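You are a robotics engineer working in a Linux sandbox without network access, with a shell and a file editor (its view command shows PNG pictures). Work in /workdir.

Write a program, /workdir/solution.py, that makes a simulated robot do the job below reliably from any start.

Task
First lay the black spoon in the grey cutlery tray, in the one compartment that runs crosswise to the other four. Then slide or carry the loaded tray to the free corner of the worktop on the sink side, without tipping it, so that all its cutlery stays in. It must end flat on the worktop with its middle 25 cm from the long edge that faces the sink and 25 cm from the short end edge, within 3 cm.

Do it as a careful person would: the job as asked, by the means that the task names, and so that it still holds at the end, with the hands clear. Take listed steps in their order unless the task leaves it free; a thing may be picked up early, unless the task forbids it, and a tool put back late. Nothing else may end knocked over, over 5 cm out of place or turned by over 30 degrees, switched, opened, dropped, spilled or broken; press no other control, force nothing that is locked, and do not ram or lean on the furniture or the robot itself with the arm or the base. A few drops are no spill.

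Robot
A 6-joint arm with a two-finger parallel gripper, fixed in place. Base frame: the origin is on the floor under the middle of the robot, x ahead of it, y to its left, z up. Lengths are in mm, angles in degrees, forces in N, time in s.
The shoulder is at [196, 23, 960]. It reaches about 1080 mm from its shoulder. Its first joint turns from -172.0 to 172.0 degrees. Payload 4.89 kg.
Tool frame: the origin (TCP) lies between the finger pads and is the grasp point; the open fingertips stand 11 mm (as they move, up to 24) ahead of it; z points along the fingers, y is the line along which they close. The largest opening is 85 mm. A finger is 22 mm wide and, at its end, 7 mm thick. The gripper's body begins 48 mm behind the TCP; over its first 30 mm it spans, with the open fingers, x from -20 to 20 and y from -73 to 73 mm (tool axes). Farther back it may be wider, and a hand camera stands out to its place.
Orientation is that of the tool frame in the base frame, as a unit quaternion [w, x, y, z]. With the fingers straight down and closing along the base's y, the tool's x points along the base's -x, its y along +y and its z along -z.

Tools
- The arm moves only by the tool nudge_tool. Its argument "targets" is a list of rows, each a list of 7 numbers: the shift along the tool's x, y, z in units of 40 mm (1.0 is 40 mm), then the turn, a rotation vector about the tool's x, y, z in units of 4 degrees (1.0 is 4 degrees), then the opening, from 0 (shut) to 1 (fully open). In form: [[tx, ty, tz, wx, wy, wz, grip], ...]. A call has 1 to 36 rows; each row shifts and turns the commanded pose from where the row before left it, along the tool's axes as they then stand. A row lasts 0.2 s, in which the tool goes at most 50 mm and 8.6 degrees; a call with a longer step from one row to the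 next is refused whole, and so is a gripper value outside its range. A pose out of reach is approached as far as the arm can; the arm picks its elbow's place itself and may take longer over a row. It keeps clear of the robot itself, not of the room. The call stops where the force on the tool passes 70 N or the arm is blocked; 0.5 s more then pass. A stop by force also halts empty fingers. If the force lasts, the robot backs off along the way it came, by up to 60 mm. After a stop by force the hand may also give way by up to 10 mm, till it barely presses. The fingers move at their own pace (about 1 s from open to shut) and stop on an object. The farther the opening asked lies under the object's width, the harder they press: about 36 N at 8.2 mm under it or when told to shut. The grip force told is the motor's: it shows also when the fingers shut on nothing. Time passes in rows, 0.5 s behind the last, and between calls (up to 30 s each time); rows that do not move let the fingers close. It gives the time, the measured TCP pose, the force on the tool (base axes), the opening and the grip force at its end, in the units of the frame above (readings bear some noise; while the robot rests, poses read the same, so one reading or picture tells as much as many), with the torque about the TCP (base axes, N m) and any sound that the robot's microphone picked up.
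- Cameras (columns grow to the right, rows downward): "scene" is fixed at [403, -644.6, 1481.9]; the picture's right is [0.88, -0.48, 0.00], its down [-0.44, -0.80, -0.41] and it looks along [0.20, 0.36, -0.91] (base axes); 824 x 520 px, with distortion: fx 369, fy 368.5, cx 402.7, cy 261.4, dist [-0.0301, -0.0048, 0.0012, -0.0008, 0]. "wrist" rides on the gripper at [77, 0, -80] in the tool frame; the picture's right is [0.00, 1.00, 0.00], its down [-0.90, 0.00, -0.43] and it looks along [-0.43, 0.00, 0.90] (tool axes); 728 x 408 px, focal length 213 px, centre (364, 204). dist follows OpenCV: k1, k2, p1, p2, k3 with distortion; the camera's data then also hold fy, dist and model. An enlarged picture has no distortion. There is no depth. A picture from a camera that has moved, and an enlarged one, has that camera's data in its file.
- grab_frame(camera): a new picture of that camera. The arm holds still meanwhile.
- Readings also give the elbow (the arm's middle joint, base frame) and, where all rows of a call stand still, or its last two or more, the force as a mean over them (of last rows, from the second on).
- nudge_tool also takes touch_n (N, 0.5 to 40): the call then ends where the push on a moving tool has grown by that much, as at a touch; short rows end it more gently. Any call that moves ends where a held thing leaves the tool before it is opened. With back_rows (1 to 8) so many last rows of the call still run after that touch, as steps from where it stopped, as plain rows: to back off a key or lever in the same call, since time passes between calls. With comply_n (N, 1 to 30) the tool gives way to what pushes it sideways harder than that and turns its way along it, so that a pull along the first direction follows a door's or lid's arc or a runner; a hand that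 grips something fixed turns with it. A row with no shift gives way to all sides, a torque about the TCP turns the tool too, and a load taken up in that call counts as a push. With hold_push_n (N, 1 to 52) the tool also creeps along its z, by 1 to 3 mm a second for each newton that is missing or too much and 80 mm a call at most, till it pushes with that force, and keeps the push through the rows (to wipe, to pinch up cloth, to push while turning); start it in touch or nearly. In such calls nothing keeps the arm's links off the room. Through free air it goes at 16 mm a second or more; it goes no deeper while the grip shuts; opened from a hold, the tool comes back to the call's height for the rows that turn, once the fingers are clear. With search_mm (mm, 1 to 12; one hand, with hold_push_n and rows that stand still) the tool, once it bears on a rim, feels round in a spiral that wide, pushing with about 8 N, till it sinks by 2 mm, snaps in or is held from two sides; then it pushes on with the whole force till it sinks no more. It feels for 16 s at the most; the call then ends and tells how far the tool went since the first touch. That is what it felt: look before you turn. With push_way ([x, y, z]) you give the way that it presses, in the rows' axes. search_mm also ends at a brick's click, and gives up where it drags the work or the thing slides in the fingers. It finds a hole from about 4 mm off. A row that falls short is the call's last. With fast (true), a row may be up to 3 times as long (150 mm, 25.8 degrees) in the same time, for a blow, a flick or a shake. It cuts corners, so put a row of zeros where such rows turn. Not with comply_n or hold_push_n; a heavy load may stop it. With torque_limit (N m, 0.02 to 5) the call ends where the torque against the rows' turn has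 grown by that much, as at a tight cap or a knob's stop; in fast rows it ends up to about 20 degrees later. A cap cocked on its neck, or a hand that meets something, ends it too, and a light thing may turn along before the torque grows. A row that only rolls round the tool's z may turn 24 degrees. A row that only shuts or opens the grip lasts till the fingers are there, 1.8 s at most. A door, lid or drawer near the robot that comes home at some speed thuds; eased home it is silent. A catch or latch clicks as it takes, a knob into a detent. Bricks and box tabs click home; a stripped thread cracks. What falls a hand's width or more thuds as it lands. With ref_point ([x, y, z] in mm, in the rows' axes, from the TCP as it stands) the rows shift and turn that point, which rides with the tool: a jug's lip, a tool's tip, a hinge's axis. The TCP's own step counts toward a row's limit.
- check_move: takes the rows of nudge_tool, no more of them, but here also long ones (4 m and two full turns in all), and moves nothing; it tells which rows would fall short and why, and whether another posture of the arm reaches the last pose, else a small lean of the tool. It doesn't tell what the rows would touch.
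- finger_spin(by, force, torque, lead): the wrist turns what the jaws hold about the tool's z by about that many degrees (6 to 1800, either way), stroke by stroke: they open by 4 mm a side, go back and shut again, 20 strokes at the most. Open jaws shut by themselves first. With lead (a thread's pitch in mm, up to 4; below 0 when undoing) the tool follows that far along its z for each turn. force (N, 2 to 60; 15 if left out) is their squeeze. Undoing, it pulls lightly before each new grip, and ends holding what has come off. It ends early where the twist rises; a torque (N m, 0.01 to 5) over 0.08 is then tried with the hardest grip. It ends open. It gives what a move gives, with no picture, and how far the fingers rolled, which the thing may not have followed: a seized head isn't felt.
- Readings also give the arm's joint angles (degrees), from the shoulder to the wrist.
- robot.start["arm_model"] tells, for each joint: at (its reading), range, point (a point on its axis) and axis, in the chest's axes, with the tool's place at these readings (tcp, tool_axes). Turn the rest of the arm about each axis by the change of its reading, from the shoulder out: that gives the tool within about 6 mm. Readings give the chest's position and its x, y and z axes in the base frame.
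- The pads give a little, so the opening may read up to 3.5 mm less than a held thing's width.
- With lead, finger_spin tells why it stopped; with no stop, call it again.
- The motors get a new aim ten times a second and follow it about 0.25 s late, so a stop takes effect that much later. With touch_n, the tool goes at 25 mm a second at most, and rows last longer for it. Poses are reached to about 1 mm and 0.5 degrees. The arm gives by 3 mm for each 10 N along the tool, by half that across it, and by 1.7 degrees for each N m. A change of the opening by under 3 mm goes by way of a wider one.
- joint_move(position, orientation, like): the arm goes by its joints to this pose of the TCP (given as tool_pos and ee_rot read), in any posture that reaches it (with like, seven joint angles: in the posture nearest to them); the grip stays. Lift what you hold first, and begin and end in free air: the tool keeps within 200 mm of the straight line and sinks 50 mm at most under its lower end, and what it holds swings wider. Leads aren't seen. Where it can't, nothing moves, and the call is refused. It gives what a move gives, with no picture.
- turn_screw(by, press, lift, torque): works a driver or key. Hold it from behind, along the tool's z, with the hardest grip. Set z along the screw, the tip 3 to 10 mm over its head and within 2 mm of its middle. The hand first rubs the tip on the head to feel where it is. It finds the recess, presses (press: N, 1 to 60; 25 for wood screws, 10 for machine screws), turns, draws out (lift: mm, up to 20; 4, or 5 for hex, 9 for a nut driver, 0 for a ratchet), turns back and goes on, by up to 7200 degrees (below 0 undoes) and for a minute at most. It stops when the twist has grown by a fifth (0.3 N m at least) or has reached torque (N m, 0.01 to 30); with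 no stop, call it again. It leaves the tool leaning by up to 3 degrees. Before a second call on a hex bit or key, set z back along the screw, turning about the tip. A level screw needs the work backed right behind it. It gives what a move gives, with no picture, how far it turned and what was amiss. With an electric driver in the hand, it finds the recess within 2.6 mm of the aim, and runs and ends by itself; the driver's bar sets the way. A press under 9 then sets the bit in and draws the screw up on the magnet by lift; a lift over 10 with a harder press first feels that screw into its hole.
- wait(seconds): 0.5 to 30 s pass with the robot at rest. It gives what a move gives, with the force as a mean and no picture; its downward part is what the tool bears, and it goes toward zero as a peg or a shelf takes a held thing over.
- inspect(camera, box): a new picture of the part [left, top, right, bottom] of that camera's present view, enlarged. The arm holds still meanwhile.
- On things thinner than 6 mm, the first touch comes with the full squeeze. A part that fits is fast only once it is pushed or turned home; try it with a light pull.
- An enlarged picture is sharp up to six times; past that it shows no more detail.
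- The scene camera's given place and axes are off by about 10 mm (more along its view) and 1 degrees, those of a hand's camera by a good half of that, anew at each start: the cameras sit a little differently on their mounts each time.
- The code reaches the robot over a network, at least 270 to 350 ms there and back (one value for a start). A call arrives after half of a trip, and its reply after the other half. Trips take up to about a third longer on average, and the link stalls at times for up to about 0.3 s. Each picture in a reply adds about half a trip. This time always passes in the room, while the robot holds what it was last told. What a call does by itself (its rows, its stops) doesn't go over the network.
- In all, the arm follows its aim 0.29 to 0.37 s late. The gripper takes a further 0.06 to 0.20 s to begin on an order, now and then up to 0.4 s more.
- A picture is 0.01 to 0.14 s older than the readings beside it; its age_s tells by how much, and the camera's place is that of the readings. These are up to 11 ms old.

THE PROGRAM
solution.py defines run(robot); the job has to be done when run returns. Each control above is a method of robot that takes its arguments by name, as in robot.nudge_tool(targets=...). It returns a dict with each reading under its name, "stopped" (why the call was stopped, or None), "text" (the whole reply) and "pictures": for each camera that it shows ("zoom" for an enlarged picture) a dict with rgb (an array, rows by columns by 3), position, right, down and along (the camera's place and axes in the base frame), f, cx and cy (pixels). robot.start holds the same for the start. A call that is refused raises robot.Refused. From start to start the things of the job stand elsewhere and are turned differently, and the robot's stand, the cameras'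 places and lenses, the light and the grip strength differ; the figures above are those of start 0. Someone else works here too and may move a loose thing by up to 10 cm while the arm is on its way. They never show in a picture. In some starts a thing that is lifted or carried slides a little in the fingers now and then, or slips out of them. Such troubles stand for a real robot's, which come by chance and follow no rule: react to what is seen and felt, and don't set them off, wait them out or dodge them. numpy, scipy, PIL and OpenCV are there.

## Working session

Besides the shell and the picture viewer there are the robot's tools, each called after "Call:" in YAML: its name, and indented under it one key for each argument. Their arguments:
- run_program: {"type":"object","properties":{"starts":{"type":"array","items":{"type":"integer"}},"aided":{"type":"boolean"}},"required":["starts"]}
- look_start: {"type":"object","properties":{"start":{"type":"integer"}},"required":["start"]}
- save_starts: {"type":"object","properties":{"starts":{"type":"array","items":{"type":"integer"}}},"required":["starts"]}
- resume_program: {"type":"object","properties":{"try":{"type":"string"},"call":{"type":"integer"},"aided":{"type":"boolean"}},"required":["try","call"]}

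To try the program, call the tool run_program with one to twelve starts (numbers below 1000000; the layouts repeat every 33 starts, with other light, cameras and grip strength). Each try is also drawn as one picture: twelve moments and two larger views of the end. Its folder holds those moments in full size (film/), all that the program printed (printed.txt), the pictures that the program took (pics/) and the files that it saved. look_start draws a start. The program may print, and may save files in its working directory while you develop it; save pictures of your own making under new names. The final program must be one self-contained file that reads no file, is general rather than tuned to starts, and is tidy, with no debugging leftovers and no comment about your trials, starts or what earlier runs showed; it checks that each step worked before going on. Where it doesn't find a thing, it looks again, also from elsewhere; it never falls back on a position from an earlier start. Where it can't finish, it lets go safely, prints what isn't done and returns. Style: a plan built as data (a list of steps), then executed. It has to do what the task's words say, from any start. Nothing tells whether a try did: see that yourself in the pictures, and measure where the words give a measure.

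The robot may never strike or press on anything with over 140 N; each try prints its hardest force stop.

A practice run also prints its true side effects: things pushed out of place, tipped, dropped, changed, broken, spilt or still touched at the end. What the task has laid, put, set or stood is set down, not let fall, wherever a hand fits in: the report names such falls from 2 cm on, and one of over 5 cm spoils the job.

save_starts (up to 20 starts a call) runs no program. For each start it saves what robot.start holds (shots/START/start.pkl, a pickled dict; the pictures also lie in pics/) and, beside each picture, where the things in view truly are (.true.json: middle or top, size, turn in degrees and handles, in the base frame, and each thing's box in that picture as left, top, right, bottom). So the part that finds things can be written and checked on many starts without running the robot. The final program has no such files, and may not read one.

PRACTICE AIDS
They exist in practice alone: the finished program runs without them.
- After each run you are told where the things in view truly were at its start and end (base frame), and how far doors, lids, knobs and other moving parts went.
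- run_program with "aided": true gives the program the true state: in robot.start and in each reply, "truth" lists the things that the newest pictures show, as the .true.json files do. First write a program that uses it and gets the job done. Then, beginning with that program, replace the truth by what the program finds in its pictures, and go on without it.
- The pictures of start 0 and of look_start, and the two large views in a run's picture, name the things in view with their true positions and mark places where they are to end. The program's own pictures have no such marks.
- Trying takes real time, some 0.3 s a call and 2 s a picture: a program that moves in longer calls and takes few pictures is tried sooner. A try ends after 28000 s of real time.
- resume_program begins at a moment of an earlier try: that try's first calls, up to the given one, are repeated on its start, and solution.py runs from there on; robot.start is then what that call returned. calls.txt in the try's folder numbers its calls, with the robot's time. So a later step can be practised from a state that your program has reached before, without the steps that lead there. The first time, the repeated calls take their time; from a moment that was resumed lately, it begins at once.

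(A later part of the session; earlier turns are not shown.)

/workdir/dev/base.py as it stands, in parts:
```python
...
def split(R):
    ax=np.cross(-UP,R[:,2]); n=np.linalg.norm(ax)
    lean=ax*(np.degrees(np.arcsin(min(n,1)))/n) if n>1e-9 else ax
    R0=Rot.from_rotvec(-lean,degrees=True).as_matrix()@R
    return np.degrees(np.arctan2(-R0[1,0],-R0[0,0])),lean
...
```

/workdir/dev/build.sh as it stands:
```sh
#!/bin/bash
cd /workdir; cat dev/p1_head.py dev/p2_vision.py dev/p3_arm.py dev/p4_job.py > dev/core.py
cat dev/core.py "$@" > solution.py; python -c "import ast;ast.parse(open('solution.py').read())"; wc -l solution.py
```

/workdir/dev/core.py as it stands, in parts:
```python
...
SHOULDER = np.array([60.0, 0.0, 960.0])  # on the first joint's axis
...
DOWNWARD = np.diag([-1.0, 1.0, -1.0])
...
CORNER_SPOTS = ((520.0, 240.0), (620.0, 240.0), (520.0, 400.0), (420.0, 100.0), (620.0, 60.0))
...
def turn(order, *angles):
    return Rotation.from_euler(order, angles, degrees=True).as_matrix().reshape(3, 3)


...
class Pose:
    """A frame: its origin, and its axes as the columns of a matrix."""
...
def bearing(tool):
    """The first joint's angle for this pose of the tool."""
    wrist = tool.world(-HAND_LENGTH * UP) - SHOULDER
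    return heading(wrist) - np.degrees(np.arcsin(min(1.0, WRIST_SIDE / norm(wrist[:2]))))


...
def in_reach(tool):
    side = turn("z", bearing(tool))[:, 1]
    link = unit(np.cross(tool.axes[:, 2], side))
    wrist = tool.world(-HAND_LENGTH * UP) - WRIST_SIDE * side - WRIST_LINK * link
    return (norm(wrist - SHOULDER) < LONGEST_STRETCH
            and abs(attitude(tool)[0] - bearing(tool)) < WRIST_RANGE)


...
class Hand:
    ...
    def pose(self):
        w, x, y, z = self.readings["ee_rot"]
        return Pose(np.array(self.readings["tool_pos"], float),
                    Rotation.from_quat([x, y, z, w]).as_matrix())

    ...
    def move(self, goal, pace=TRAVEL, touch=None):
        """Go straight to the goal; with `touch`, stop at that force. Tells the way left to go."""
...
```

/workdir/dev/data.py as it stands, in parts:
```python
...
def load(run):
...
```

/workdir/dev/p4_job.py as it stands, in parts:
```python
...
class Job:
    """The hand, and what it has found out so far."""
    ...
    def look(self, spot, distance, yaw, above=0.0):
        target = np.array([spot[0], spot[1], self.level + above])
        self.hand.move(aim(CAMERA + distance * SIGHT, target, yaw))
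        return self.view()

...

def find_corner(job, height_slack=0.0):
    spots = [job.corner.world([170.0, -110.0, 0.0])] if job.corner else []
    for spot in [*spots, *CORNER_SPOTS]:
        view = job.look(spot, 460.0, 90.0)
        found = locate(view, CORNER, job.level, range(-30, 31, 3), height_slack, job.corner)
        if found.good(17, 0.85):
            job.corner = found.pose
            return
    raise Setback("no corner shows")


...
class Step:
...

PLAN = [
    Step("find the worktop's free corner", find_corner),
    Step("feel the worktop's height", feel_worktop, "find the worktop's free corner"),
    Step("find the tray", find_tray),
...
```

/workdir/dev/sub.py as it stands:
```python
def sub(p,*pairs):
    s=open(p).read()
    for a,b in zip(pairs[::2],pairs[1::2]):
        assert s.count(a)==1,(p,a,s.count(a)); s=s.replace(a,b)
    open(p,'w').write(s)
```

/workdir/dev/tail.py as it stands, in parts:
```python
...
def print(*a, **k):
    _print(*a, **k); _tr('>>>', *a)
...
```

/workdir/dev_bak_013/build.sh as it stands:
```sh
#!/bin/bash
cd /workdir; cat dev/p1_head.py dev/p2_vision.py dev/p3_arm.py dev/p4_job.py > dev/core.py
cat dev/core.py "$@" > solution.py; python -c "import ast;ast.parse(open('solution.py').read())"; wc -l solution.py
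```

View /workdir/runs/018_start106/pics/000_wrist.png

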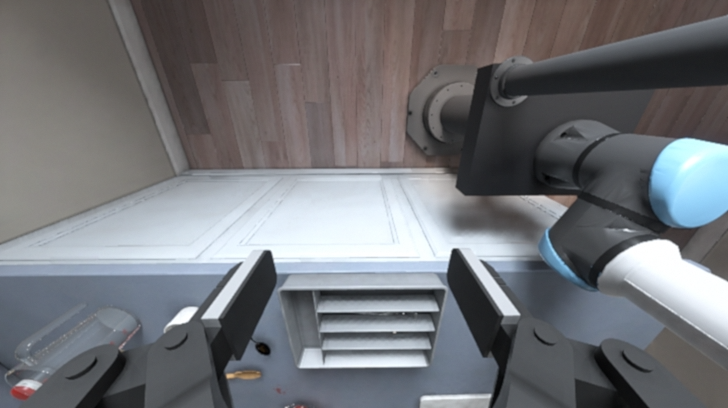

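```bash
cd /workdir; python - <<'E'
import pickle,glob,numpy as np,json
rows=[]
for d in sorted(glob.glob('shots/*'), key=lambda s:int(s.split('/')[1])):
    s=pickle.load(open(d+'/start.pkl','rb')); n=int(d.split('/')[1])
    T={t['name']:t for t in (lambda j: j if isinstance(j,list) else j.get('things',j))(json.load(open(d+'/pics/000_scene.true.json')))}
    rows.append((n%33,n,s['tool_pos'],s['joint angles'][0],np.round(s['pictures']['scene']['position']).tolist(),T.get('cutlery tray',{}).get('centre'),T.get('black spoon',{}).get('centre'), s['ee_rot']))
for r in sorted(rows): print(*r)
s=pickle.load(open('shots/106/start.pkl','rb'))
def ray(p,u,v):
    d=np.array(p['right'])*(u-p['cx'])/p['f']+np.array(p['down'])*(v-p['cy'])/p['f']+np.array(p['along']); return np.array(p['position']),d/np.linalg.norm(d)
def tri(a,b):
    A=np.column_stack([a[1],-b[1]]); t=np.linalg.lstsq(A,b[0]-a[0],rcond=None)[0]; return a[0]+t[0]*a[1], b[0]+t[1]*b[1]
P=s['pictures']
print(tri(ray(P['scene'],177,317),ray(P['wrist'],512,81)))
# mast axis from the two planes
n1=np.cross(ray(P['scene'],177,317)[1],ray(P['scene'],22,233)[1]); n2=np.cross(ray(P['wrist'],512,81)[1],ray(P['wrist'],727,52)[1]); d=np.cross(n1,n2); print(d/np.linalg.norm(d))
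E
```

```text
0 0 [279.5, -486.1, 1146.3] -80.3 [403.0, -645.0, 1482.0] [672.0, -284.0, 939.0] [549.0, -566.0, 925.0] [0.0, 0.0, 1.0, 0.0]
0 2013 [365.1, -426.3, 1168.6] -69.2 [406.0, -644.0, 1483.0] [672.0, -284.0, 939.0] [549.0, -567.0, 925.0] [0.0, 0.0, 1.0, 0.0]
0 2046 [277.6, -403.9, 1159.9] -78.7 [405.0, -497.0, 1642.0] [672.0, -284.0, 939.0] [549.0, -566.0, 925.0] [0.0, 0.0, 1.0, 0.0]
1 1 [273.7, -400.6, 1176.3] -79.1 [398.0, -645.0, 1482.0] [589.0, -252.0, 939.0] [599.0, -540.0, 925.0] [0.0, 0.0, 1.0, 0.0]
1 2014 [558.6, 33.9, 1216.7] -11.6 [219.0, -642.0, 1643.0] [589.0, -252.0, 939.0] [599.0, -540.0, 925.0] [0.0, 0.0, 1.0, 0.0]
1 2047 [470.5, -304.7, 1202.9] -51.8 [62.0, -644.0, 1488.0] [589.0, -252.0, 939.0] [599.0, -540.0, 925.0] [0.0, 0.0, 1.0, 0.0]
2 2 [542.1, -142.4, 1161.9] -31.9 [62.0, -645.0, 1488.0] [518.0, -255.0, 939.0] [636.0, -588.0, 925.0] [0.001, 0.001, 1.0, 0.0]
2 2015 [460.2, 113.4, 1243.6] -3.0 [60.0, -647.0, 1645.0] [518.0, -255.0, 939.0] [636.0, -588.0, 925.0] [0.0, 0.0, 1.0, 0.0]
2 2048 [367.9, -283.2, 1195.9] -61.3 [220.0, -644.0, 1482.0] [518.0, -255.0, 939.0] [636.0, -588.0, 925.0] [0.0, 0.0, 1.0, 0.0]
3 3 [528.0, 84.0, 1158.8] -6.2 [223.0, -643.0, 1643.0] [579.0, -377.0, 939.0] [507.0, -703.0, 925.0] [0.0, 0.0, 1.0, 0.0]
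3 2016 [527.9, -188.2, 1225.8] -37.3 [405.0, -647.0, 1482.0] [579.0, -377.0, 939.0] [507.0, -703.0, 925.0] [0.0, 0.0, 1.0, 0.0]
3 2049 [448.9, -335.9, 1225.4] -55.9 [58.0, -643.0, 1485.0] [579.0, -377.0, 939.0] [506.0, -703.0, 925.0] [0.0, 0.0, 1.0, 0.0]
4 4 [502.0, -249.8, 1225.7] -44.8 [229.0, -646.0, 1644.0] [663.0, -257.0, 939.0] [686.0, -694.0, 925.0] [0.0, 0.0, 1.0, 0.0]
4 2017 [537.8, -15.5, 1182.2] -18.1 [406.0, -497.0, 1482.0] [663.0, -257.0, 939.0] [686.0, -694.0, 925.0] [0.0, 0.0, 1.0, 0.0]
4 2050 [564.3, 55.4, 1173.6] -9.1 [230.0, -648.0, 1645.0] [663.0, -257.0, 939.0] [686.0, -694.0, 925.0] [0.0, 0.0, 1.0, 0.0]
5 5 [392.1, -400.2, 1168.2] -65.2 [52.0, -643.0, 1482.0] [579.0, -273.0, 939.0] [408.0, -690.0, 925.0] [0.0, 0.0, 1.0, 0.0]
5 2018 [388.4, -271.0, 1148.7] -57.9 [60.0, -645.0, 1485.0] [579.0, -273.0, 939.0] [408.0, -690.0, 925.0] [0.0, 0.0, 1.0, 0.0]
5 2051 [164.4, -445.2, 1228.4] -93.8 [395.0, -647.0, 1642.0] [579.0, -273.0, 939.0] [408.0, -690.0, 925.0] [0.0, 0.0, 1.0, -0.001]
6 6 [529.0, -185.4, 1172.4] -37.0 [230.0, -646.0, 1645.0] [664.0, -224.0, 939.0] [514.0, -595.0, 925.0] [0.0, 0.0, 1.0, 0.0]
6 2019 [475.0, -212.3, 1229.8] -43.7 [56.0, -643.0, 1644.0] [664.0, -224.0, 939.0] [513.0, -595.0, 925.0] [0.0, 0.0, 1.0, -0.001]
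6 2052 [559.1, -42.0, 1201.1] -20.3 [399.0, -641.0, 1483.0] [664.0, -224.0, 939.0] [514.0, -595.0, 925.0] [0.0, 0.0, 1.0, 0.0]
7 7 [37.4, -526.6, 1148.2] -107.1 [398.0, -645.0, 1642.0] [440.0, -474.0, 939.0] [495.0, -768.0, 925.0] [0.0, 0.0, 1.0, 0.0]
7 106 [23.6, -473.7, 1218.4] -110.8 [223.0, -645.0, 1642.0] [440.0, -474.0, 939.0] [495.0, -768.0, 925.0] [0.0, 0.0, 1.0, 0.0]
7 2020 [560.5, -6.7, 1201.4] -16.3 [225.0, -645.0, 1642.0] [440.0, -474.0, 939.0] [495.0, -768.0, 925.0] [0.0, 0.0, 1.0, 0.0]
7 2053 [291.7, -415.5, 1197.4] -77.2 [396.0, -499.0, 1481.0] [440.0, -474.0, 939.0] [495.0, -768.0, 925.0] [0.0, 0.0, 1.0, 0.0]
8 8 [439.5, -347.6, 1197.7] -57.5 [60.0, -495.0, 1485.0] [557.0, -264.0, 939.0] [540.0, -731.0, 925.0] [0.0, 0.0, 1.0, 0.0]
8 2021 [435.1, -376.1, 1155.6] -59.7 [60.0, -497.0, 1485.0] [557.0, -264.0, 939.0] [540.0, -731.0, 925.0] [0.0, 0.0, 1.0, 0.0]
8 2054 [606.3, 23.7, 1170.2] -11.7 [401.0, -496.0, 1641.0] [557.0, -264.0, 939.0] [541.0, -731.0, 925.0] [0.0, 0.0, 1.0, 0.0]
9 9 [500.8, -145.6, 1243.2] -35.1 [48.0, -641.0, 1644.0] [564.0, -200.0, 939.0] [546.0, -526.0, 925.0] [0.0, 0.0, 1.0, 0.0]
9 2022 [236.6, -508.1, 1153.3] -85.3 [402.0, -642.0, 1483.0] [564.0, -200.0, 939.0] [546.0, -526.0, 925.0] [0.0, 0.0, 1.0, 0.0]
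9 2055 [460.7, 113.1, 1226.5] -3.0 [55.0, -639.0, 1486.0] [564.0, -200.0, 939.0] [546.0, -526.0, 925.0] [0.0, 0.0, 1.0, 0.0]
10 10 [157.4, -447.3, 1244.9] -94.7 [397.0, -644.0, 1482.0] [669.0, -377.0, 939.0] [649.0, -640.0, 925.0] [0.0, 0.0, 1.0, 0.0]
10 2023 [140.6, -453.2, 1231.7] -96.8 [224.0, -494.0, 1482.0] [669.0, -377.0, 939.0] [649.0, -640.0, 925.0] [0.0, 0.0, 1.0, -0.001]
10 2056 [154.6, -448.6, 1192.7] -95.0 [397.0, -647.0, 1641.0] [669.0, -377.0, 939.0] [649.0, -640.0, 925.0] [0.0, 0.0, 1.0, -0.001]
11 11 [521.5, -183.8, 1176.2] -37.3 [226.0, -498.0, 1482.0] [613.0, -393.0, 939.0] [405.0, -763.0, 925.0] [0.0, 0.0, 1.0, 0.0]
11 2024 [501.1, -19.7, 1172.8] -20.2 [226.0, -499.0, 1482.0] [613.0, -393.0, 939.0] [405.0, -763.0, 925.0] [0.0, 0.0, 1.0, 0.0]
11 2057 [225.6, -497.6, 1162.7] -86.4 [398.0, -646.0, 1641.0] [613.0, -393.0, 939.0] [405.0, -763.0, 925.0] [0.0, 0.0, 1.0, 0.0]
12 12 [395.5, -396.7, 1160.8] -64.7 [226.0, -643.0, 1484.0] [654.0, -222.0, 939.0] [547.0, -641.0, 925.0] [0.0, 0.0, 1.0, 0.0]
12 2025 [428.0, -69.1, 1242.3] -31.6 [222.0, -642.0, 1483.0] [654.0, -222.0, 939.0] [547.0, -641.0, 925.0] [0.0, 0.0, 1.0, 0.0]
12 2058 [321.0, -303.9, 1230.6] -68.9 [58.0, -648.0, 1643.0] [654.0, -222.0, 939.0] [547.0, -641.0, 925.0] [0.0, 0.0, 1.0, 0.0]
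13 13 [314.0, -449.1, 1193.2] -75.5 [406.0, -645.0, 1483.0] [619.0, -324.0, 939.0] [480.0, -624.0, 925.0] [0.0, 0.0, 1.0, 0.0]
13 2026 [400.4, -200.3, 1148.5] -50.2 [59.0, -494.0, 1485.0] [619.0, -324.0, 939.0] [480.0, -624.0, 925.0] [-0.002, 0.001, 1.0, -0.001]
13 2059 [333.6, -336.8, 1238.5] -68.9 [405.0, -497.0, 1482.0] [619.0, -324.0, 939.0] [480.0, -624.0, 925.0] [0.0, 0.0, 1.0, 0.0]
14 14 [539.6, -152.1, 1171.6] -33.0 [401.0, -642.0, 1483.0] [654.0, -287.0, 939.0] [519.0, -617.0, 925.0] [0.001, 0.001, 1.0, 0.0]
14 2027 [218.7, -516.1, 1169.7] -87.3 [398.0, -643.0, 1482.0] [654.0, -287.0, 939.0] [519.0, -617.0, 925.0] [0.0, 0.0, 1.0, 0.0]
15 15 [402.2, -261.9, 1149.0] -55.5 [58.0, -494.0, 1485.0] [679.0, -366.0, 939.0] [649.0, -608.0, 925.0] [0.0, 0.0, 1.0, 0.0]
15 2028 [495.3, -262.3, 1204.9] -46.3 [227.0, -493.0, 1484.0] [679.0, -366.0, 939.0] [649.0, -608.0, 925.0] [0.0, 0.0, 1.0, 0.0]
16 16 [98.5, -463.9, 1210.6] -102.0 [223.0, -643.0, 1481.0] [483.0, -296.0, 939.0] [421.0, -605.0, 925.0] [0.0, 0.0, 1.0, 0.0]
16 2029 [236.0, -493.8, 1144.4] -85.2 [396.0, -496.0, 1642.0] [483.0, -296.0, 939.0] [421.0, -605.0, 925.0] [0.0, 0.0, 1.0, 0.0]
17 17 [289.5, -375.9, 1232.6] -76.3 [400.0, -496.0, 1481.0] [726.0, -262.0, 939.0] [767.0, -664.0, 925.0] [0.0, 0.0, 1.0, 0.0]
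17 2030 [463.3, -100.6, 1228.5] -32.8 [227.0, -642.0, 1485.0] [726.0, -262.0, 939.0] [767.0, -664.0, 925.0] [0.0, 0.0, 1.0, -0.001]
18 18 [542.3, -141.7, 1178.5] -31.8 [56.0, -642.0, 1484.0] [588.0, -226.0, 939.0] [437.0, -604.0, 925.0] [0.001, 0.001, 1.0, 0.0]
18 2031 [560.0, -17.2, 1192.7] -17.5 [406.0, -644.0, 1483.0] [588.0, -226.0, 939.0] [437.0, -604.0, 925.0] [0.0, 0.001, 1.0, 0.0]
19 19 [472.7, -301.0, 1200.8] -51.3 [222.0, 488.0, 1486.0] [767.0, -314.0, 939.0] [702.0, -730.0, 925.0] [0.0, 0.0, 1.0, 0.0]
19 2032 [164.5, -412.6, 1247.9] -94.1 [402.0, -499.0, 1641.0] [767.0, -314.0, 939.0] [702.0, -731.0, 925.0] [0.0, 0.0, 1.0, -0.001]
20 20 [497.7, 100.5, 1156.0] -4.4 [58.0, -642.0, 1486.0] [621.0, -182.0, 939.0] [500.0, -514.0, 925.0] [0.001, 0.001, 1.0, 0.0]
20 2000 [531.5, 187.8, 1165.8] 6.4 [409.0, -644.0, 1485.0] [621.0, -182.0, 939.0] [500.0, -514.0, 925.0] [0.0, 0.0, 1.0, 0.0]
20 2033 [480.3, -91.2, 1245.3] -30.4 [53.0, 491.0, 1644.0] [621.0, -182.0, 939.0] [500.0, -514.0, 925.0] [0.0, 0.0, 1.0, 0.0]
21 21 [575.3, -38.5, 1141.2] -19.3 [61.0, -497.0, 1486.0] [721.0, -303.0, 939.0] [419.0, -646.0, 925.0] [0.0, 0.0, 1.0, 0.0]
21 2001 [559.2, 41.5, 1142.5] -10.8 [59.0, -497.0, 1484.0] [721.0, -303.0, 939.0] [419.0, -646.0, 925.0] [0.001, 0.0, 1.0, 0.0]
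21 2034 [171.6, -461.5, 1197.0] -92.8 [403.0, -646.0, 1641.0] [721.0, -303.0, 939.0] [418.0, -646.0, 925.0] [0.0, 0.0, 1.0, -0.001]
22 22 [497.0, -13.7, 1213.7] -19.6 [229.0, -492.0, 1637.0] [667.0, -278.0, 939.0] [639.0, -781.0, 925.0] [0.0, 0.0, 1.0, 0.0]
22 2002 [495.6, -261.7, 1186.9] -46.3 [226.0, -642.0, 1484.0] [667.0, -278.0, 939.0] [639.0, -781.0, 925.0] [0.0, 0.0, 1.0, 0.0]
22 2035 [466.0, -311.4, 1179.3] -52.7 [225.0, -644.0, 1483.0] [667.0, -278.0, 939.0] [639.0, -781.0, 925.0] [0.0, 0.0, 1.0, 0.0]
23 23 [322.9, -315.4, 1140.5] -69.2 [403.0, -643.0, 1643.0] [613.0, -274.0, 939.0] [578.0, -600.0, 925.0] [0.0, 0.0, 1.0, 0.0]
23 2003 [295.7, -476.2, 1165.5] -78.3 [400.0, -644.0, 1482.0] [613.0, -274.0, 939.0] [578.0, -600.0, 925.0] [0.0, 0.0, 1.0, 0.0]
23 2036 [545.9, -148.1, 1219.2] -32.2 [404.0, -643.0, 1483.0] [613.0, -274.0, 939.0] [578.0, -600.0, 925.0] [0.0, 0.0, 1.0, 0.0]
24 24 [541.8, 141.9, 1206.3] 1.0 [409.0, -644.0, 1485.0] [585.0, -243.0, 939.0] [530.0, -527.0, 925.0] [0.0, 0.0, 1.0, 0.0]
24 2004 [535.4, -166.5, 1163.8] -34.7 [59.0, -642.0, 1486.0] [585.0, -243.0, 939.0] [530.0, -527.0, 925.0] [0.001, 0.001, 1.0, 0.0]
24 2037 [571.6, 69.5, 1176.3] -7.3 [218.0, -643.0, 1642.0] [585.0, -243.0, 939.0] [530.0, -526.0, 925.0] [0.0, 0.0, 1.0, 0.0]
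25 25 [481.6, -286.6, 1218.3] -49.4 [224.0, -644.0, 1643.0] [619.0, -331.0, 939.0] [533.0, -667.0, 925.0] [0.0, 0.0, 1.0, 0.0]
25 2005 [359.7, -309.1, 1208.3] -64.0 [406.0, -499.0, 1482.0] [619.0, -331.0, 939.0] [533.0, -667.0, 925.0] [0.0, 0.0, 1.0, 0.0]
25 2038 [464.4, 97.5, 1237.8] -5.2 [51.0, 491.0, 1644.0] [619.0, -331.0, 939.0] [533.0, -667.0, 925.0] [0.001, 0.0, 1.0, -0.001]
26 26 [537.7, -9.5, 1212.2] -17.4 [49.0, 640.0, 1644.0] [667.0, -197.0, 939.0] [433.0, -447.0, 925.0] [0.0, 0.0, 1.0, 0.0]
26 2006 [377.8, -333.8, 1177.9] -63.3 [217.0, 640.0, 1645.0] [667.0, -197.0, 939.0] [432.0, -447.0, 925.0] [0.0, 0.0, 1.0, 0.0]
26 2039 [451.5, -146.2, 1234.5] -39.1 [221.0, -641.0, 1644.0] [667.0, -197.0, 939.0] [432.0, -447.0, 925.0] [0.001, 0.0, 1.0, -0.001]
27 27 [546.3, -125.8, 1172.9] -30.0 [223.0, -641.0, 1644.0] [751.0, -232.0, 939.0] [689.0, -602.0, 925.0] [0.0, 0.001, 1.0, 0.0]
27 2007 [479.4, -207.6, 1214.1] -42.9 [228.0, -647.0, 1643.0] [751.0, -232.0, 939.0] [689.0, -602.0, 925.0] [0.0, 0.0, 1.0, -0.001]
27 2040 [428.3, -203.8, 1247.2] -47.5 [220.0, -639.0, 1485.0] [751.0, -232.0, 939.0] [690.0, -602.0, 925.0] [0.0, 0.0, 1.0, 0.0]
28 28 [588.8, 120.7, 1171.0] -1.4 [410.0, -497.0, 1644.0] [554.0, -309.0, 939.0] [588.0, -622.0, 925.0] [0.0, 0.0, 1.0, 0.0]
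28 2008 [507.8, -237.7, 1182.0] -43.3 [59.0, -495.0, 1485.0] [554.0, -309.0, 939.0] [588.0, -622.0, 925.0] [0.0, 0.0, 1.0, 0.0]
28 2041 [498.6, -256.5, 1174.9] -45.6 [55.0, -492.0, 1484.0] [554.0, -309.0, 939.0] [588.0, -622.0, 925.0] [0.0, 0.0, 1.0, 0.0]
29 29 [210.1, -425.4, 1229.9] -87.8 [396.0, -646.0, 1642.0] [551.0, -300.0, 939.0] [542.0, -666.0, 925.0] [0.0, 0.0, 1.0, 0.0]
29 2009 [373.4, -290.7, 1143.9] -61.1 [227.0, -646.0, 1483.0] [551.0, -300.0, 939.0] [542.0, -666.0, 925.0] [0.0, 0.0, 1.0, 0.0]
29 2042 [173.2, -458.5, 1153.0] -92.6 [401.0, -644.0, 1642.0] [551.0, -300.0, 939.0] [542.0, -666.0, 925.0] [0.0, 0.0, 1.0, -0.001]
30 30 [403.5, -389.1, 1201.9] -63.5 [60.0, -645.0, 1485.0] [639.0, -234.0, 939.0] [569.0, -622.0, 925.0] [0.0, 0.0, 1.0, 0.0]
30 2010 [556.0, -71.9, 1215.9] -23.7 [58.0, -645.0, 1644.0] [639.0, -234.0, 939.0] [569.0, -622.0, 925.0] [0.0, 0.001, 1.0, 0.0]
30 2043 [503.1, 5.8, 1234.9] -16.9 [224.0, -642.0, 1644.0] [639.0, -234.0, 939.0] [569.0, -622.0, 925.0] [0.0, 0.0, 1.0, 0.0]
31 31 [281.1, -474.6, 1158.8] -79.9 [400.0, -643.0, 1482.0] [657.0, -349.0, 939.0] [413.0, -568.0, 925.0] [0.0, 0.0, 1.0, 0.0]
31 2011 [473.3, -23.7, 1227.7] -22.2 [231.0, -500.0, 1645.0] [657.0, -349.0, 939.0] [413.0, -568.0, 925.0] [0.0, 0.0, 1.0, 0.0]
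31 2044 [174.1, -491.9, 1166.8] -92.3 [400.0, -648.0, 1641.0] [657.0, -349.0, 939.0] [413.0, -568.0, 925.0] [0.0, 0.0, 1.0, -0.001]
32 32 [468.9, -307.3, 1189.1] -52.1 [216.0, 490.0, 1645.0] [717.0, -298.0, 939.0] [537.0, -718.0, 925.0] [0.0, 0.0, 1.0, 0.0]
32 2012 [455.3, -326.5, 1203.1] -54.7 [233.0, 646.0, 1649.0] [717.0, -298.0, 939.0] [537.0, -718.0, 925.0] [0.0, 0.0, 1.0, 0.0]
32 2045 [617.2, -16.8, 1149.5] -15.6 [227.0, -496.0, 1483.0] [717.0, -298.0, 939.0] [537.0, -718.0, 925.0] [0.0, 0.0, 1.0, 0.0]
(array([ -93.79681904, -170.33116658,  778.10455019]), array([ -95.10714647, -163.32272953,  782.43407369]))
[-0.00564816 -0.00506714 -0.99997121]
```

```bash
cd /workdir; python - <<'E'
import sys; sys.path.insert(0,'dev')
from sub import sub
sub('dev/p4_job.py', '''def find_corner(job, height_slack=0.0):''', '''def swing_to_front(job):
    """Swing the hand round the first joint; a straight line could meet the scene camera's mast."""
    hand = job.hand
    while abs(bearing(hand.pose)) > 45.0:
        around = turn("z", -20.0 * np.sign(bearing(hand.pose)))
        hand.move(Pose(SHOULDER + around @ (hand.pose.origin - SHOULDER), hand.pose.axes))


def find_corner(job, height_slack=0.0):''')
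sub('dev/p4_job.py', '''PLAN = [
''', '''PLAN = [
    Step("swing the hand to the front", swing_to_front),
''')
E
grep -n "height_slack" dev/p*.py
cat > dev/probe3.py <<'E'


def run(robot):
    job = Job(robot); hand = job.hand
    print('cam', np.round(robot.start['pictures']['scene']['position']), robot.start['tool_pos'])
    swing_to_front(job); print('swung', hand.readings['tool_pos'], hand.readings['joint angles'])
    job.look(CORNER_SPOTS[0], 460.0, 90.0); print('looked', hand.readings['tool_pos'], hand.readings['joint angles'])
    hand.move(Pose(np.array([550., -200, 1200]), DOWNWARD))
    for z in (1000., 1150., 1250., 1330.):
        for x in (250., 330., 410., 500.):
            pts = [np.array([x, y, z]) for y in np.arange(-300., -900., -50.) if in_reach(Pose(np.array([x, y, z]), DOWNWARD))]
            prev = hand.pose.origin; rows = []
            for p in pts:
                rows.append([*map(float, (p - prev) @ DOWNWARD / 40), 0, 0, 0, 1]); prev = p
            t = robot.check_move(targets=rows)['text']
            print(z, x, len(rows), t[:150])
E
dev/build.sh dev/probe3.py
```

```text
dev/p2_vision.py:258:def locate(view, outline, height, yaws, height_slack, expected):
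dev/p2_vision.py:260:    slack = [30.0, 30.0, height_slack, 5.0, 0.0]
dev/p4_job.py:50:def find_corner(job, height_slack=0.0):
dev/p4_job.py:54:        found = locate(view, CORNER, job.level, range(-30, 31, 3), height_slack, job.corner)
1024 solution.py
```

Call:
run_program:
  starts: [106,2023,2053,0,2006]
  aided: true

```text
start 106: the program ran to its end; ended at 22 s after 23 calls; force stops 0; side effects: none; picture: runs/024_start106/film.png
truly, at the start (base frame, mm): black spoon middle [495.0, -768.0, 925.0], turned 14.0 degrees; tray top [440.0, -612.0, 918.0], turned 180.0 degrees; cutlery tray middle [440.0, -474.0, 939.0], turned 180.0 degrees; peninsula worktop top [715.0, -420.0, 914.0], turned 180.0 degrees
truly, at the end (base frame, mm): black spoon middle [495.0, -768.0, 925.0], turned 14.0 degrees; tray top [440.0, -612.0, 918.0], turned 180.0 degrees; cutlery tray middle [440.0, -474.0, 939.0], turned 180.0 degrees; peninsula worktop top [715.0, -420.0, 914.0], turned 180.0 degrees; dessert spoon middle [474.0, -441.0, 927.0], turned 90.0 degrees; fork middle [422.0, -441.0, 929.0], turned 90.0 degrees; fork middle [390.0, -441.0, 929.0], turned 90.0 degrees
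truly, parts that move: kitchen scale tare button slides from 0 (shut) to 2 (open) mm: -0 at the start, -0 to -0 on the way, -0 at the end
cam [ 223. -645. 1642.] [23.6, -473.7, 1218.4]
swung [520.5, -117.9, 1217.7] [-30.7, -3.8, 0.0, 82.7, 78.9, 90.0, -30.7]
looked [519.4, 263.2, 1276.3] [15.2, 5.9, 0.0, 63.9, 69.9, 90.1, -74.6]
1000.0 250.0 11 every row is in reach
1000.0 330.0 11 every row is in reach
1000.0 410.0 10 every row is in reach
1000.0 500.0 9 every row is in reach
1150.0 250.0 10 every row is in reach
1150.0 330.0 9 every row is in reach
1150.0 410.0 9 every row is in reach
1150.0 500.0 8 every row is in reach
1250.0 250.0 8 every row is in reach
1250.0 330.0 8 every row is in reach
1250.0 410.0 7 every row is in reach
1250.0 500.0 6 every row is in reach
1330.0 250.0 7 every row is in reach
1330.0 330.0 6 every row is in reach
1330.0 410.0 5 every row is in reach
1330.0 500.0 4 every row is in reach

start 2023: the program ran to its end; ended at 21 s after 22 calls; force stops 0; side effects: none; picture: runs/024_start2023/film.png
truly, at the start (base frame, mm): black spoon middle [649.0, -640.0, 925.0], turned -160.0 degrees; tray top [669.0, -515.0, 918.0], turned 180.0 degrees; cutlery tray middle [669.0, -377.0, 939.0], turned 180.0 degrees; peninsula worktop top [715.0, -470.0, 914.0], turned 180.0 degrees
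truly, at the end (base frame, mm): black spoon middle [649.0, -640.0, 925.0], turned -160.0 degrees; tray top [669.0, -515.0, 918.0], turned 180.0 degrees; cutlery tray middle [669.0, -377.0, 939.0], turned 180.0 degrees; peninsula worktop top [715.0, -470.0, 914.0], turned 180.0 degrees; fork middle [619.0, -344.0, 929.0], turned 90.0 degrees; fork middle [651.0, -344.0, 929.0], turned 90.0 degrees; dessert spoon middle [703.0, -344.0, 927.0], turned 90.0 degrees
cam [ 224. -494. 1482.] [140.6, -453.2, 1231.7]
swung [492.1, -155.0, 1231.7] [-36.7, -5.7, 0.0, 82.3, 76.6, 90.1, -36.6]
looked [521.5, 259.8, 1275.5] [14.6, 6.1, 0.0, 63.8, 69.7, 89.8, -75.3]
1000.0 250.0 11 every row is in reach
1000.0 330.0 11 every row is in reach
1000.0 410.0 10 every row is in reach
1000.0 500.0 9 every row is in reach
1150.0 250.0 10 every row is in reach
1150.0 330.0 9 every row is in reach
1150.0 410.0 9 every row is in reach
1150.0 500.0 8 every row is in reach
1250.0 250.0 8 every row is in reach
1250.0 330.0 8 every row is in reach
1250.0 410.0 7 every row is in reach
1250.0 500.0 6 every row is in reach
1330.0 250.0 7 every row is in reach
1330.0 330.0 6 every row is in reach
1330.0 410.0 5 every row is in reach
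1330.0 500.0 4 every row is in reach

start 2053: the program ran to its end; ended at 18 s after 21 calls; force stops 0; side effects: none; picture: runs/024_start2053/film.png
truly, at the start (base frame, mm): black spoon middle [495.0, -768.0, 925.0], turned 14.0 degrees; tray top [440.0, -612.0, 918.0], turned 180.0 degrees; cutlery tray middle [440.0, -474.0, 939.0], turned 180.0 degrees; peninsula worktop top [715.0, -420.0, 914.0], turned 180.0 degrees; fork middle [390.0, -441.0, 929.0], turned 90.0 degrees; fork middle [422.0, -441.0, 929.0], turned 90.0 degrees; dessert spoon middle [474.0, -441.0, 927.0], turned 90.0 degrees
truly, at the end (base frame, mm): black spoon middle [495.0, -768.0, 925.0], turned 14.0 degrees; tray top [440.0, -612.0, 918.0], turned 180.0 degrees; cutlery tray middle [440.0, -474.0, 939.0], turned 180.0 degrees; peninsula worktop top [715.0, -420.0, 914.0], turned 180.0 degrees; dessert spoon middle [474.0, -441.0, 927.0], turned 90.0 degrees; fork middle [422.0, -441.0, 929.0], turned 90.0 degrees; fork middle [390.0, -441.0, 929.0], turned 90.0 degrees
truly, parts that move: kitchen scale tare button slides from 0 (shut) to 2 (open) mm: -0 at the start, -0 to -0 on the way, -0 at the end
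cam [ 396. -499. 1481.] [291.7, -415.5, 1197.4]
swung [501.8, -168.5, 1199.0] [-37.3, -4.6, 0.0, 86.2, 81.6, 90.0, -37.3]
looked [523.6, 261.8, 1271.0] [15.0, 6.2, 0.0, 64.3, 70.5, 90.2, -75.2]
1000.0 250.0 11 every row is in reach
1000.0 330.0 11 every row is in reach
1000.0 410.0 10 every row is in reach
1000.0 500.0 9 every row is in reach
1150.0 250.0 10 every row is in reach
1150.0 330.0 9 every row is in reach
1150.0 410.0 9 every row is in reach
1150.0 500.0 8 every row is in reach
1250.0 250.0 8 every row is in reach
1250.0 330.0 8 every row is in reach
1250.0 410.0 7 every row is in reach
1250.0 500.0 6 every row is in reach
1330.0 250.0 7 every row is in reach
1330.0 330.0 6 every row is in reach
1330.0 410.0 5 every row is in reach
1330.0 500.0 4 every row is in reach

start 0: the program ran to its end; ended at 18 s after 21 calls; force stops 0; side effects: none; picture: runs/024_start0/film.png
truly, at the start (base frame, mm): black spoon middle [549.0, -566.0, 925.0], turned 11.0 degrees; tray top [672.0, -422.0, 918.0], turned 180.0 degrees; cutlery tray middle [672.0, -284.0, 939.0], turned 180.0 degrees; peninsula worktop top [815.0, -420.0, 914.0], turned 180.0 degrees
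truly, at the end (base frame, mm): black spoon middle [549.0, -566.0, 925.0], turned 11.0 degrees; tray top [672.0, -422.0, 918.0], turned 180.0 degrees; cutlery tray middle [672.0, -284.0, 939.0], turned 180.0 degrees; peninsula worktop top [815.0, -420.0, 914.0], turned 180.0 degrees; fork middle [622.0, -251.0, 929.0], turned 90.0 degrees; fork middle [654.0, -251.0, 929.0], turned 90.0 degrees; dessert spoon middle [706.0, -251.0, 927.0], turned 90.0 degrees
cam [ 403. -645. 1482.] [279.5, -486.1, 1146.3]
swung [540.9, -231.4, 1144.6] [-40.2, 3.3, 0.0, 86.3, 89.7, 90.0, -40.2]
looked [519.9, 262.1, 1278.0] [15.0, 6.0, 0.0, 63.4, 69.5, 90.0, -75.0]
1000.0 250.0 11 every row is in reach
1000.0 330.0 11 every row is in reach
1000.0 410.0 10 every row is in reach
1000.0 500.0 9 every row is in reach
1150.0 250.0 10 every row is in reach
1150.0 330.0 9 every row is in reach
1150.0 410.0 9 every row is in reach
1150.0 500.0 8 every row is in reach
1250.0 250.0 8 every row is in reach
1250.0 330.0 8 every row is in reach
1250.0 410.0 7 every row is in reach
1250.0 500.0 6 every row is in reach
1330.0 250.0 7 every row is in reach
1330.0 330.0 6 every row is in reach
1330.0 410.0 5 every row is in reach
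1330.0 500.0 4 every row is in reach

start 2006: the program ran to its end; ended at 15 s after 20 calls; force stops 0; side effects: none; picture: runs/024_start2006/film.png
truly, at the start (base frame, mm): black spoon middle [432.0, -447.0, 925.0], turned -106.0 degrees; tray top [667.0, -335.0, 918.0], turned 180.0 degrees; cutlery tray middle [667.0, -197.0, 939.0], turned 180.0 degrees; peninsula worktop top [765.0, -370.0, 914.0], turned 180.0 degrees; fork middle [617.0, -164.0, 929.0], turned 90.0 degrees; fork middle [649.0, -164.0, 929.0], turned 90.0 degrees
truly, at the end (base frame, mm): black spoon middle [432.0, -447.0, 925.0], turned -106.0 degrees; tray top [667.0, -335.0, 918.0], turned 180.0 degrees; cutlery tray middle [667.0, -197.0, 939.0], turned 180.0 degrees; peninsula worktop top [765.0, -370.0, 914.0], turned 180.0 degrees; fork middle [617.0, -164.0, 929.0], turned 90.0 degrees; fork middle [649.0, -164.0, 929.0], turned 90.0 degrees; dessert spoon middle [701.0, -164.0, 927.0], turned 90.0 degrees
cam [ 217.  640. 1645.] [377.8, -333.8, 1177.9]
swung [472.4, -205.0, 1177.8] [-43.3, -6.7, 0.0, 91.2, 84.5, 90.0, -43.3]
looked [521.3, 261.4, 1275.6] [15.0, 6.1, 0.0, 63.7, 69.8, 90.3, -74.8]
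1000.0 250.0 11 every row is in reach
1000.0 330.0 11 every row is in reach
1000.0 410.0 10 every row is in reach
1000.0 500.0 9 every row is in reach
1150.0 250.0 10 every row is in reach
1150.0 330.0 9 every row is in reach
1150.0 410.0 9 every row is in reach
1150.0 500.0 8 every row is in reach
1250.0 250.0 8 every row is in reach
1250.0 330.0 8 every row is in reach
1250.0 410.0 7 every row is in reach
1250.0 500.0 6 every row is in reach
1330.0 250.0 7 would fall short: row 2, 3, 4, 5, 6, 7 (row 2: the arm would meet the robot's body; short by 10.0 mm and 0.0 degrees; another posture of the arm reach
1330.0 330.0 6 every row is in reach
1330.0 410.0 5 every row is in reach
1330.0 500.0 4 every row is in reach
```

```bash
cd /workdir; python - <<'E'
import sys; sys.path.insert(0,'dev')
from sub import sub
sub('dev/p4_job.py', 'def find_corner(job, height_slack=0.0):', 'def find_corner(job):')
sub('dev/p4_job.py', 'range(-30, 31, 3), height_slack, job.corner)', 'range(-30, 31, 3), 0.0, job.corner)')
E
dev/build.sh
```

```text
1008 solution.py
```

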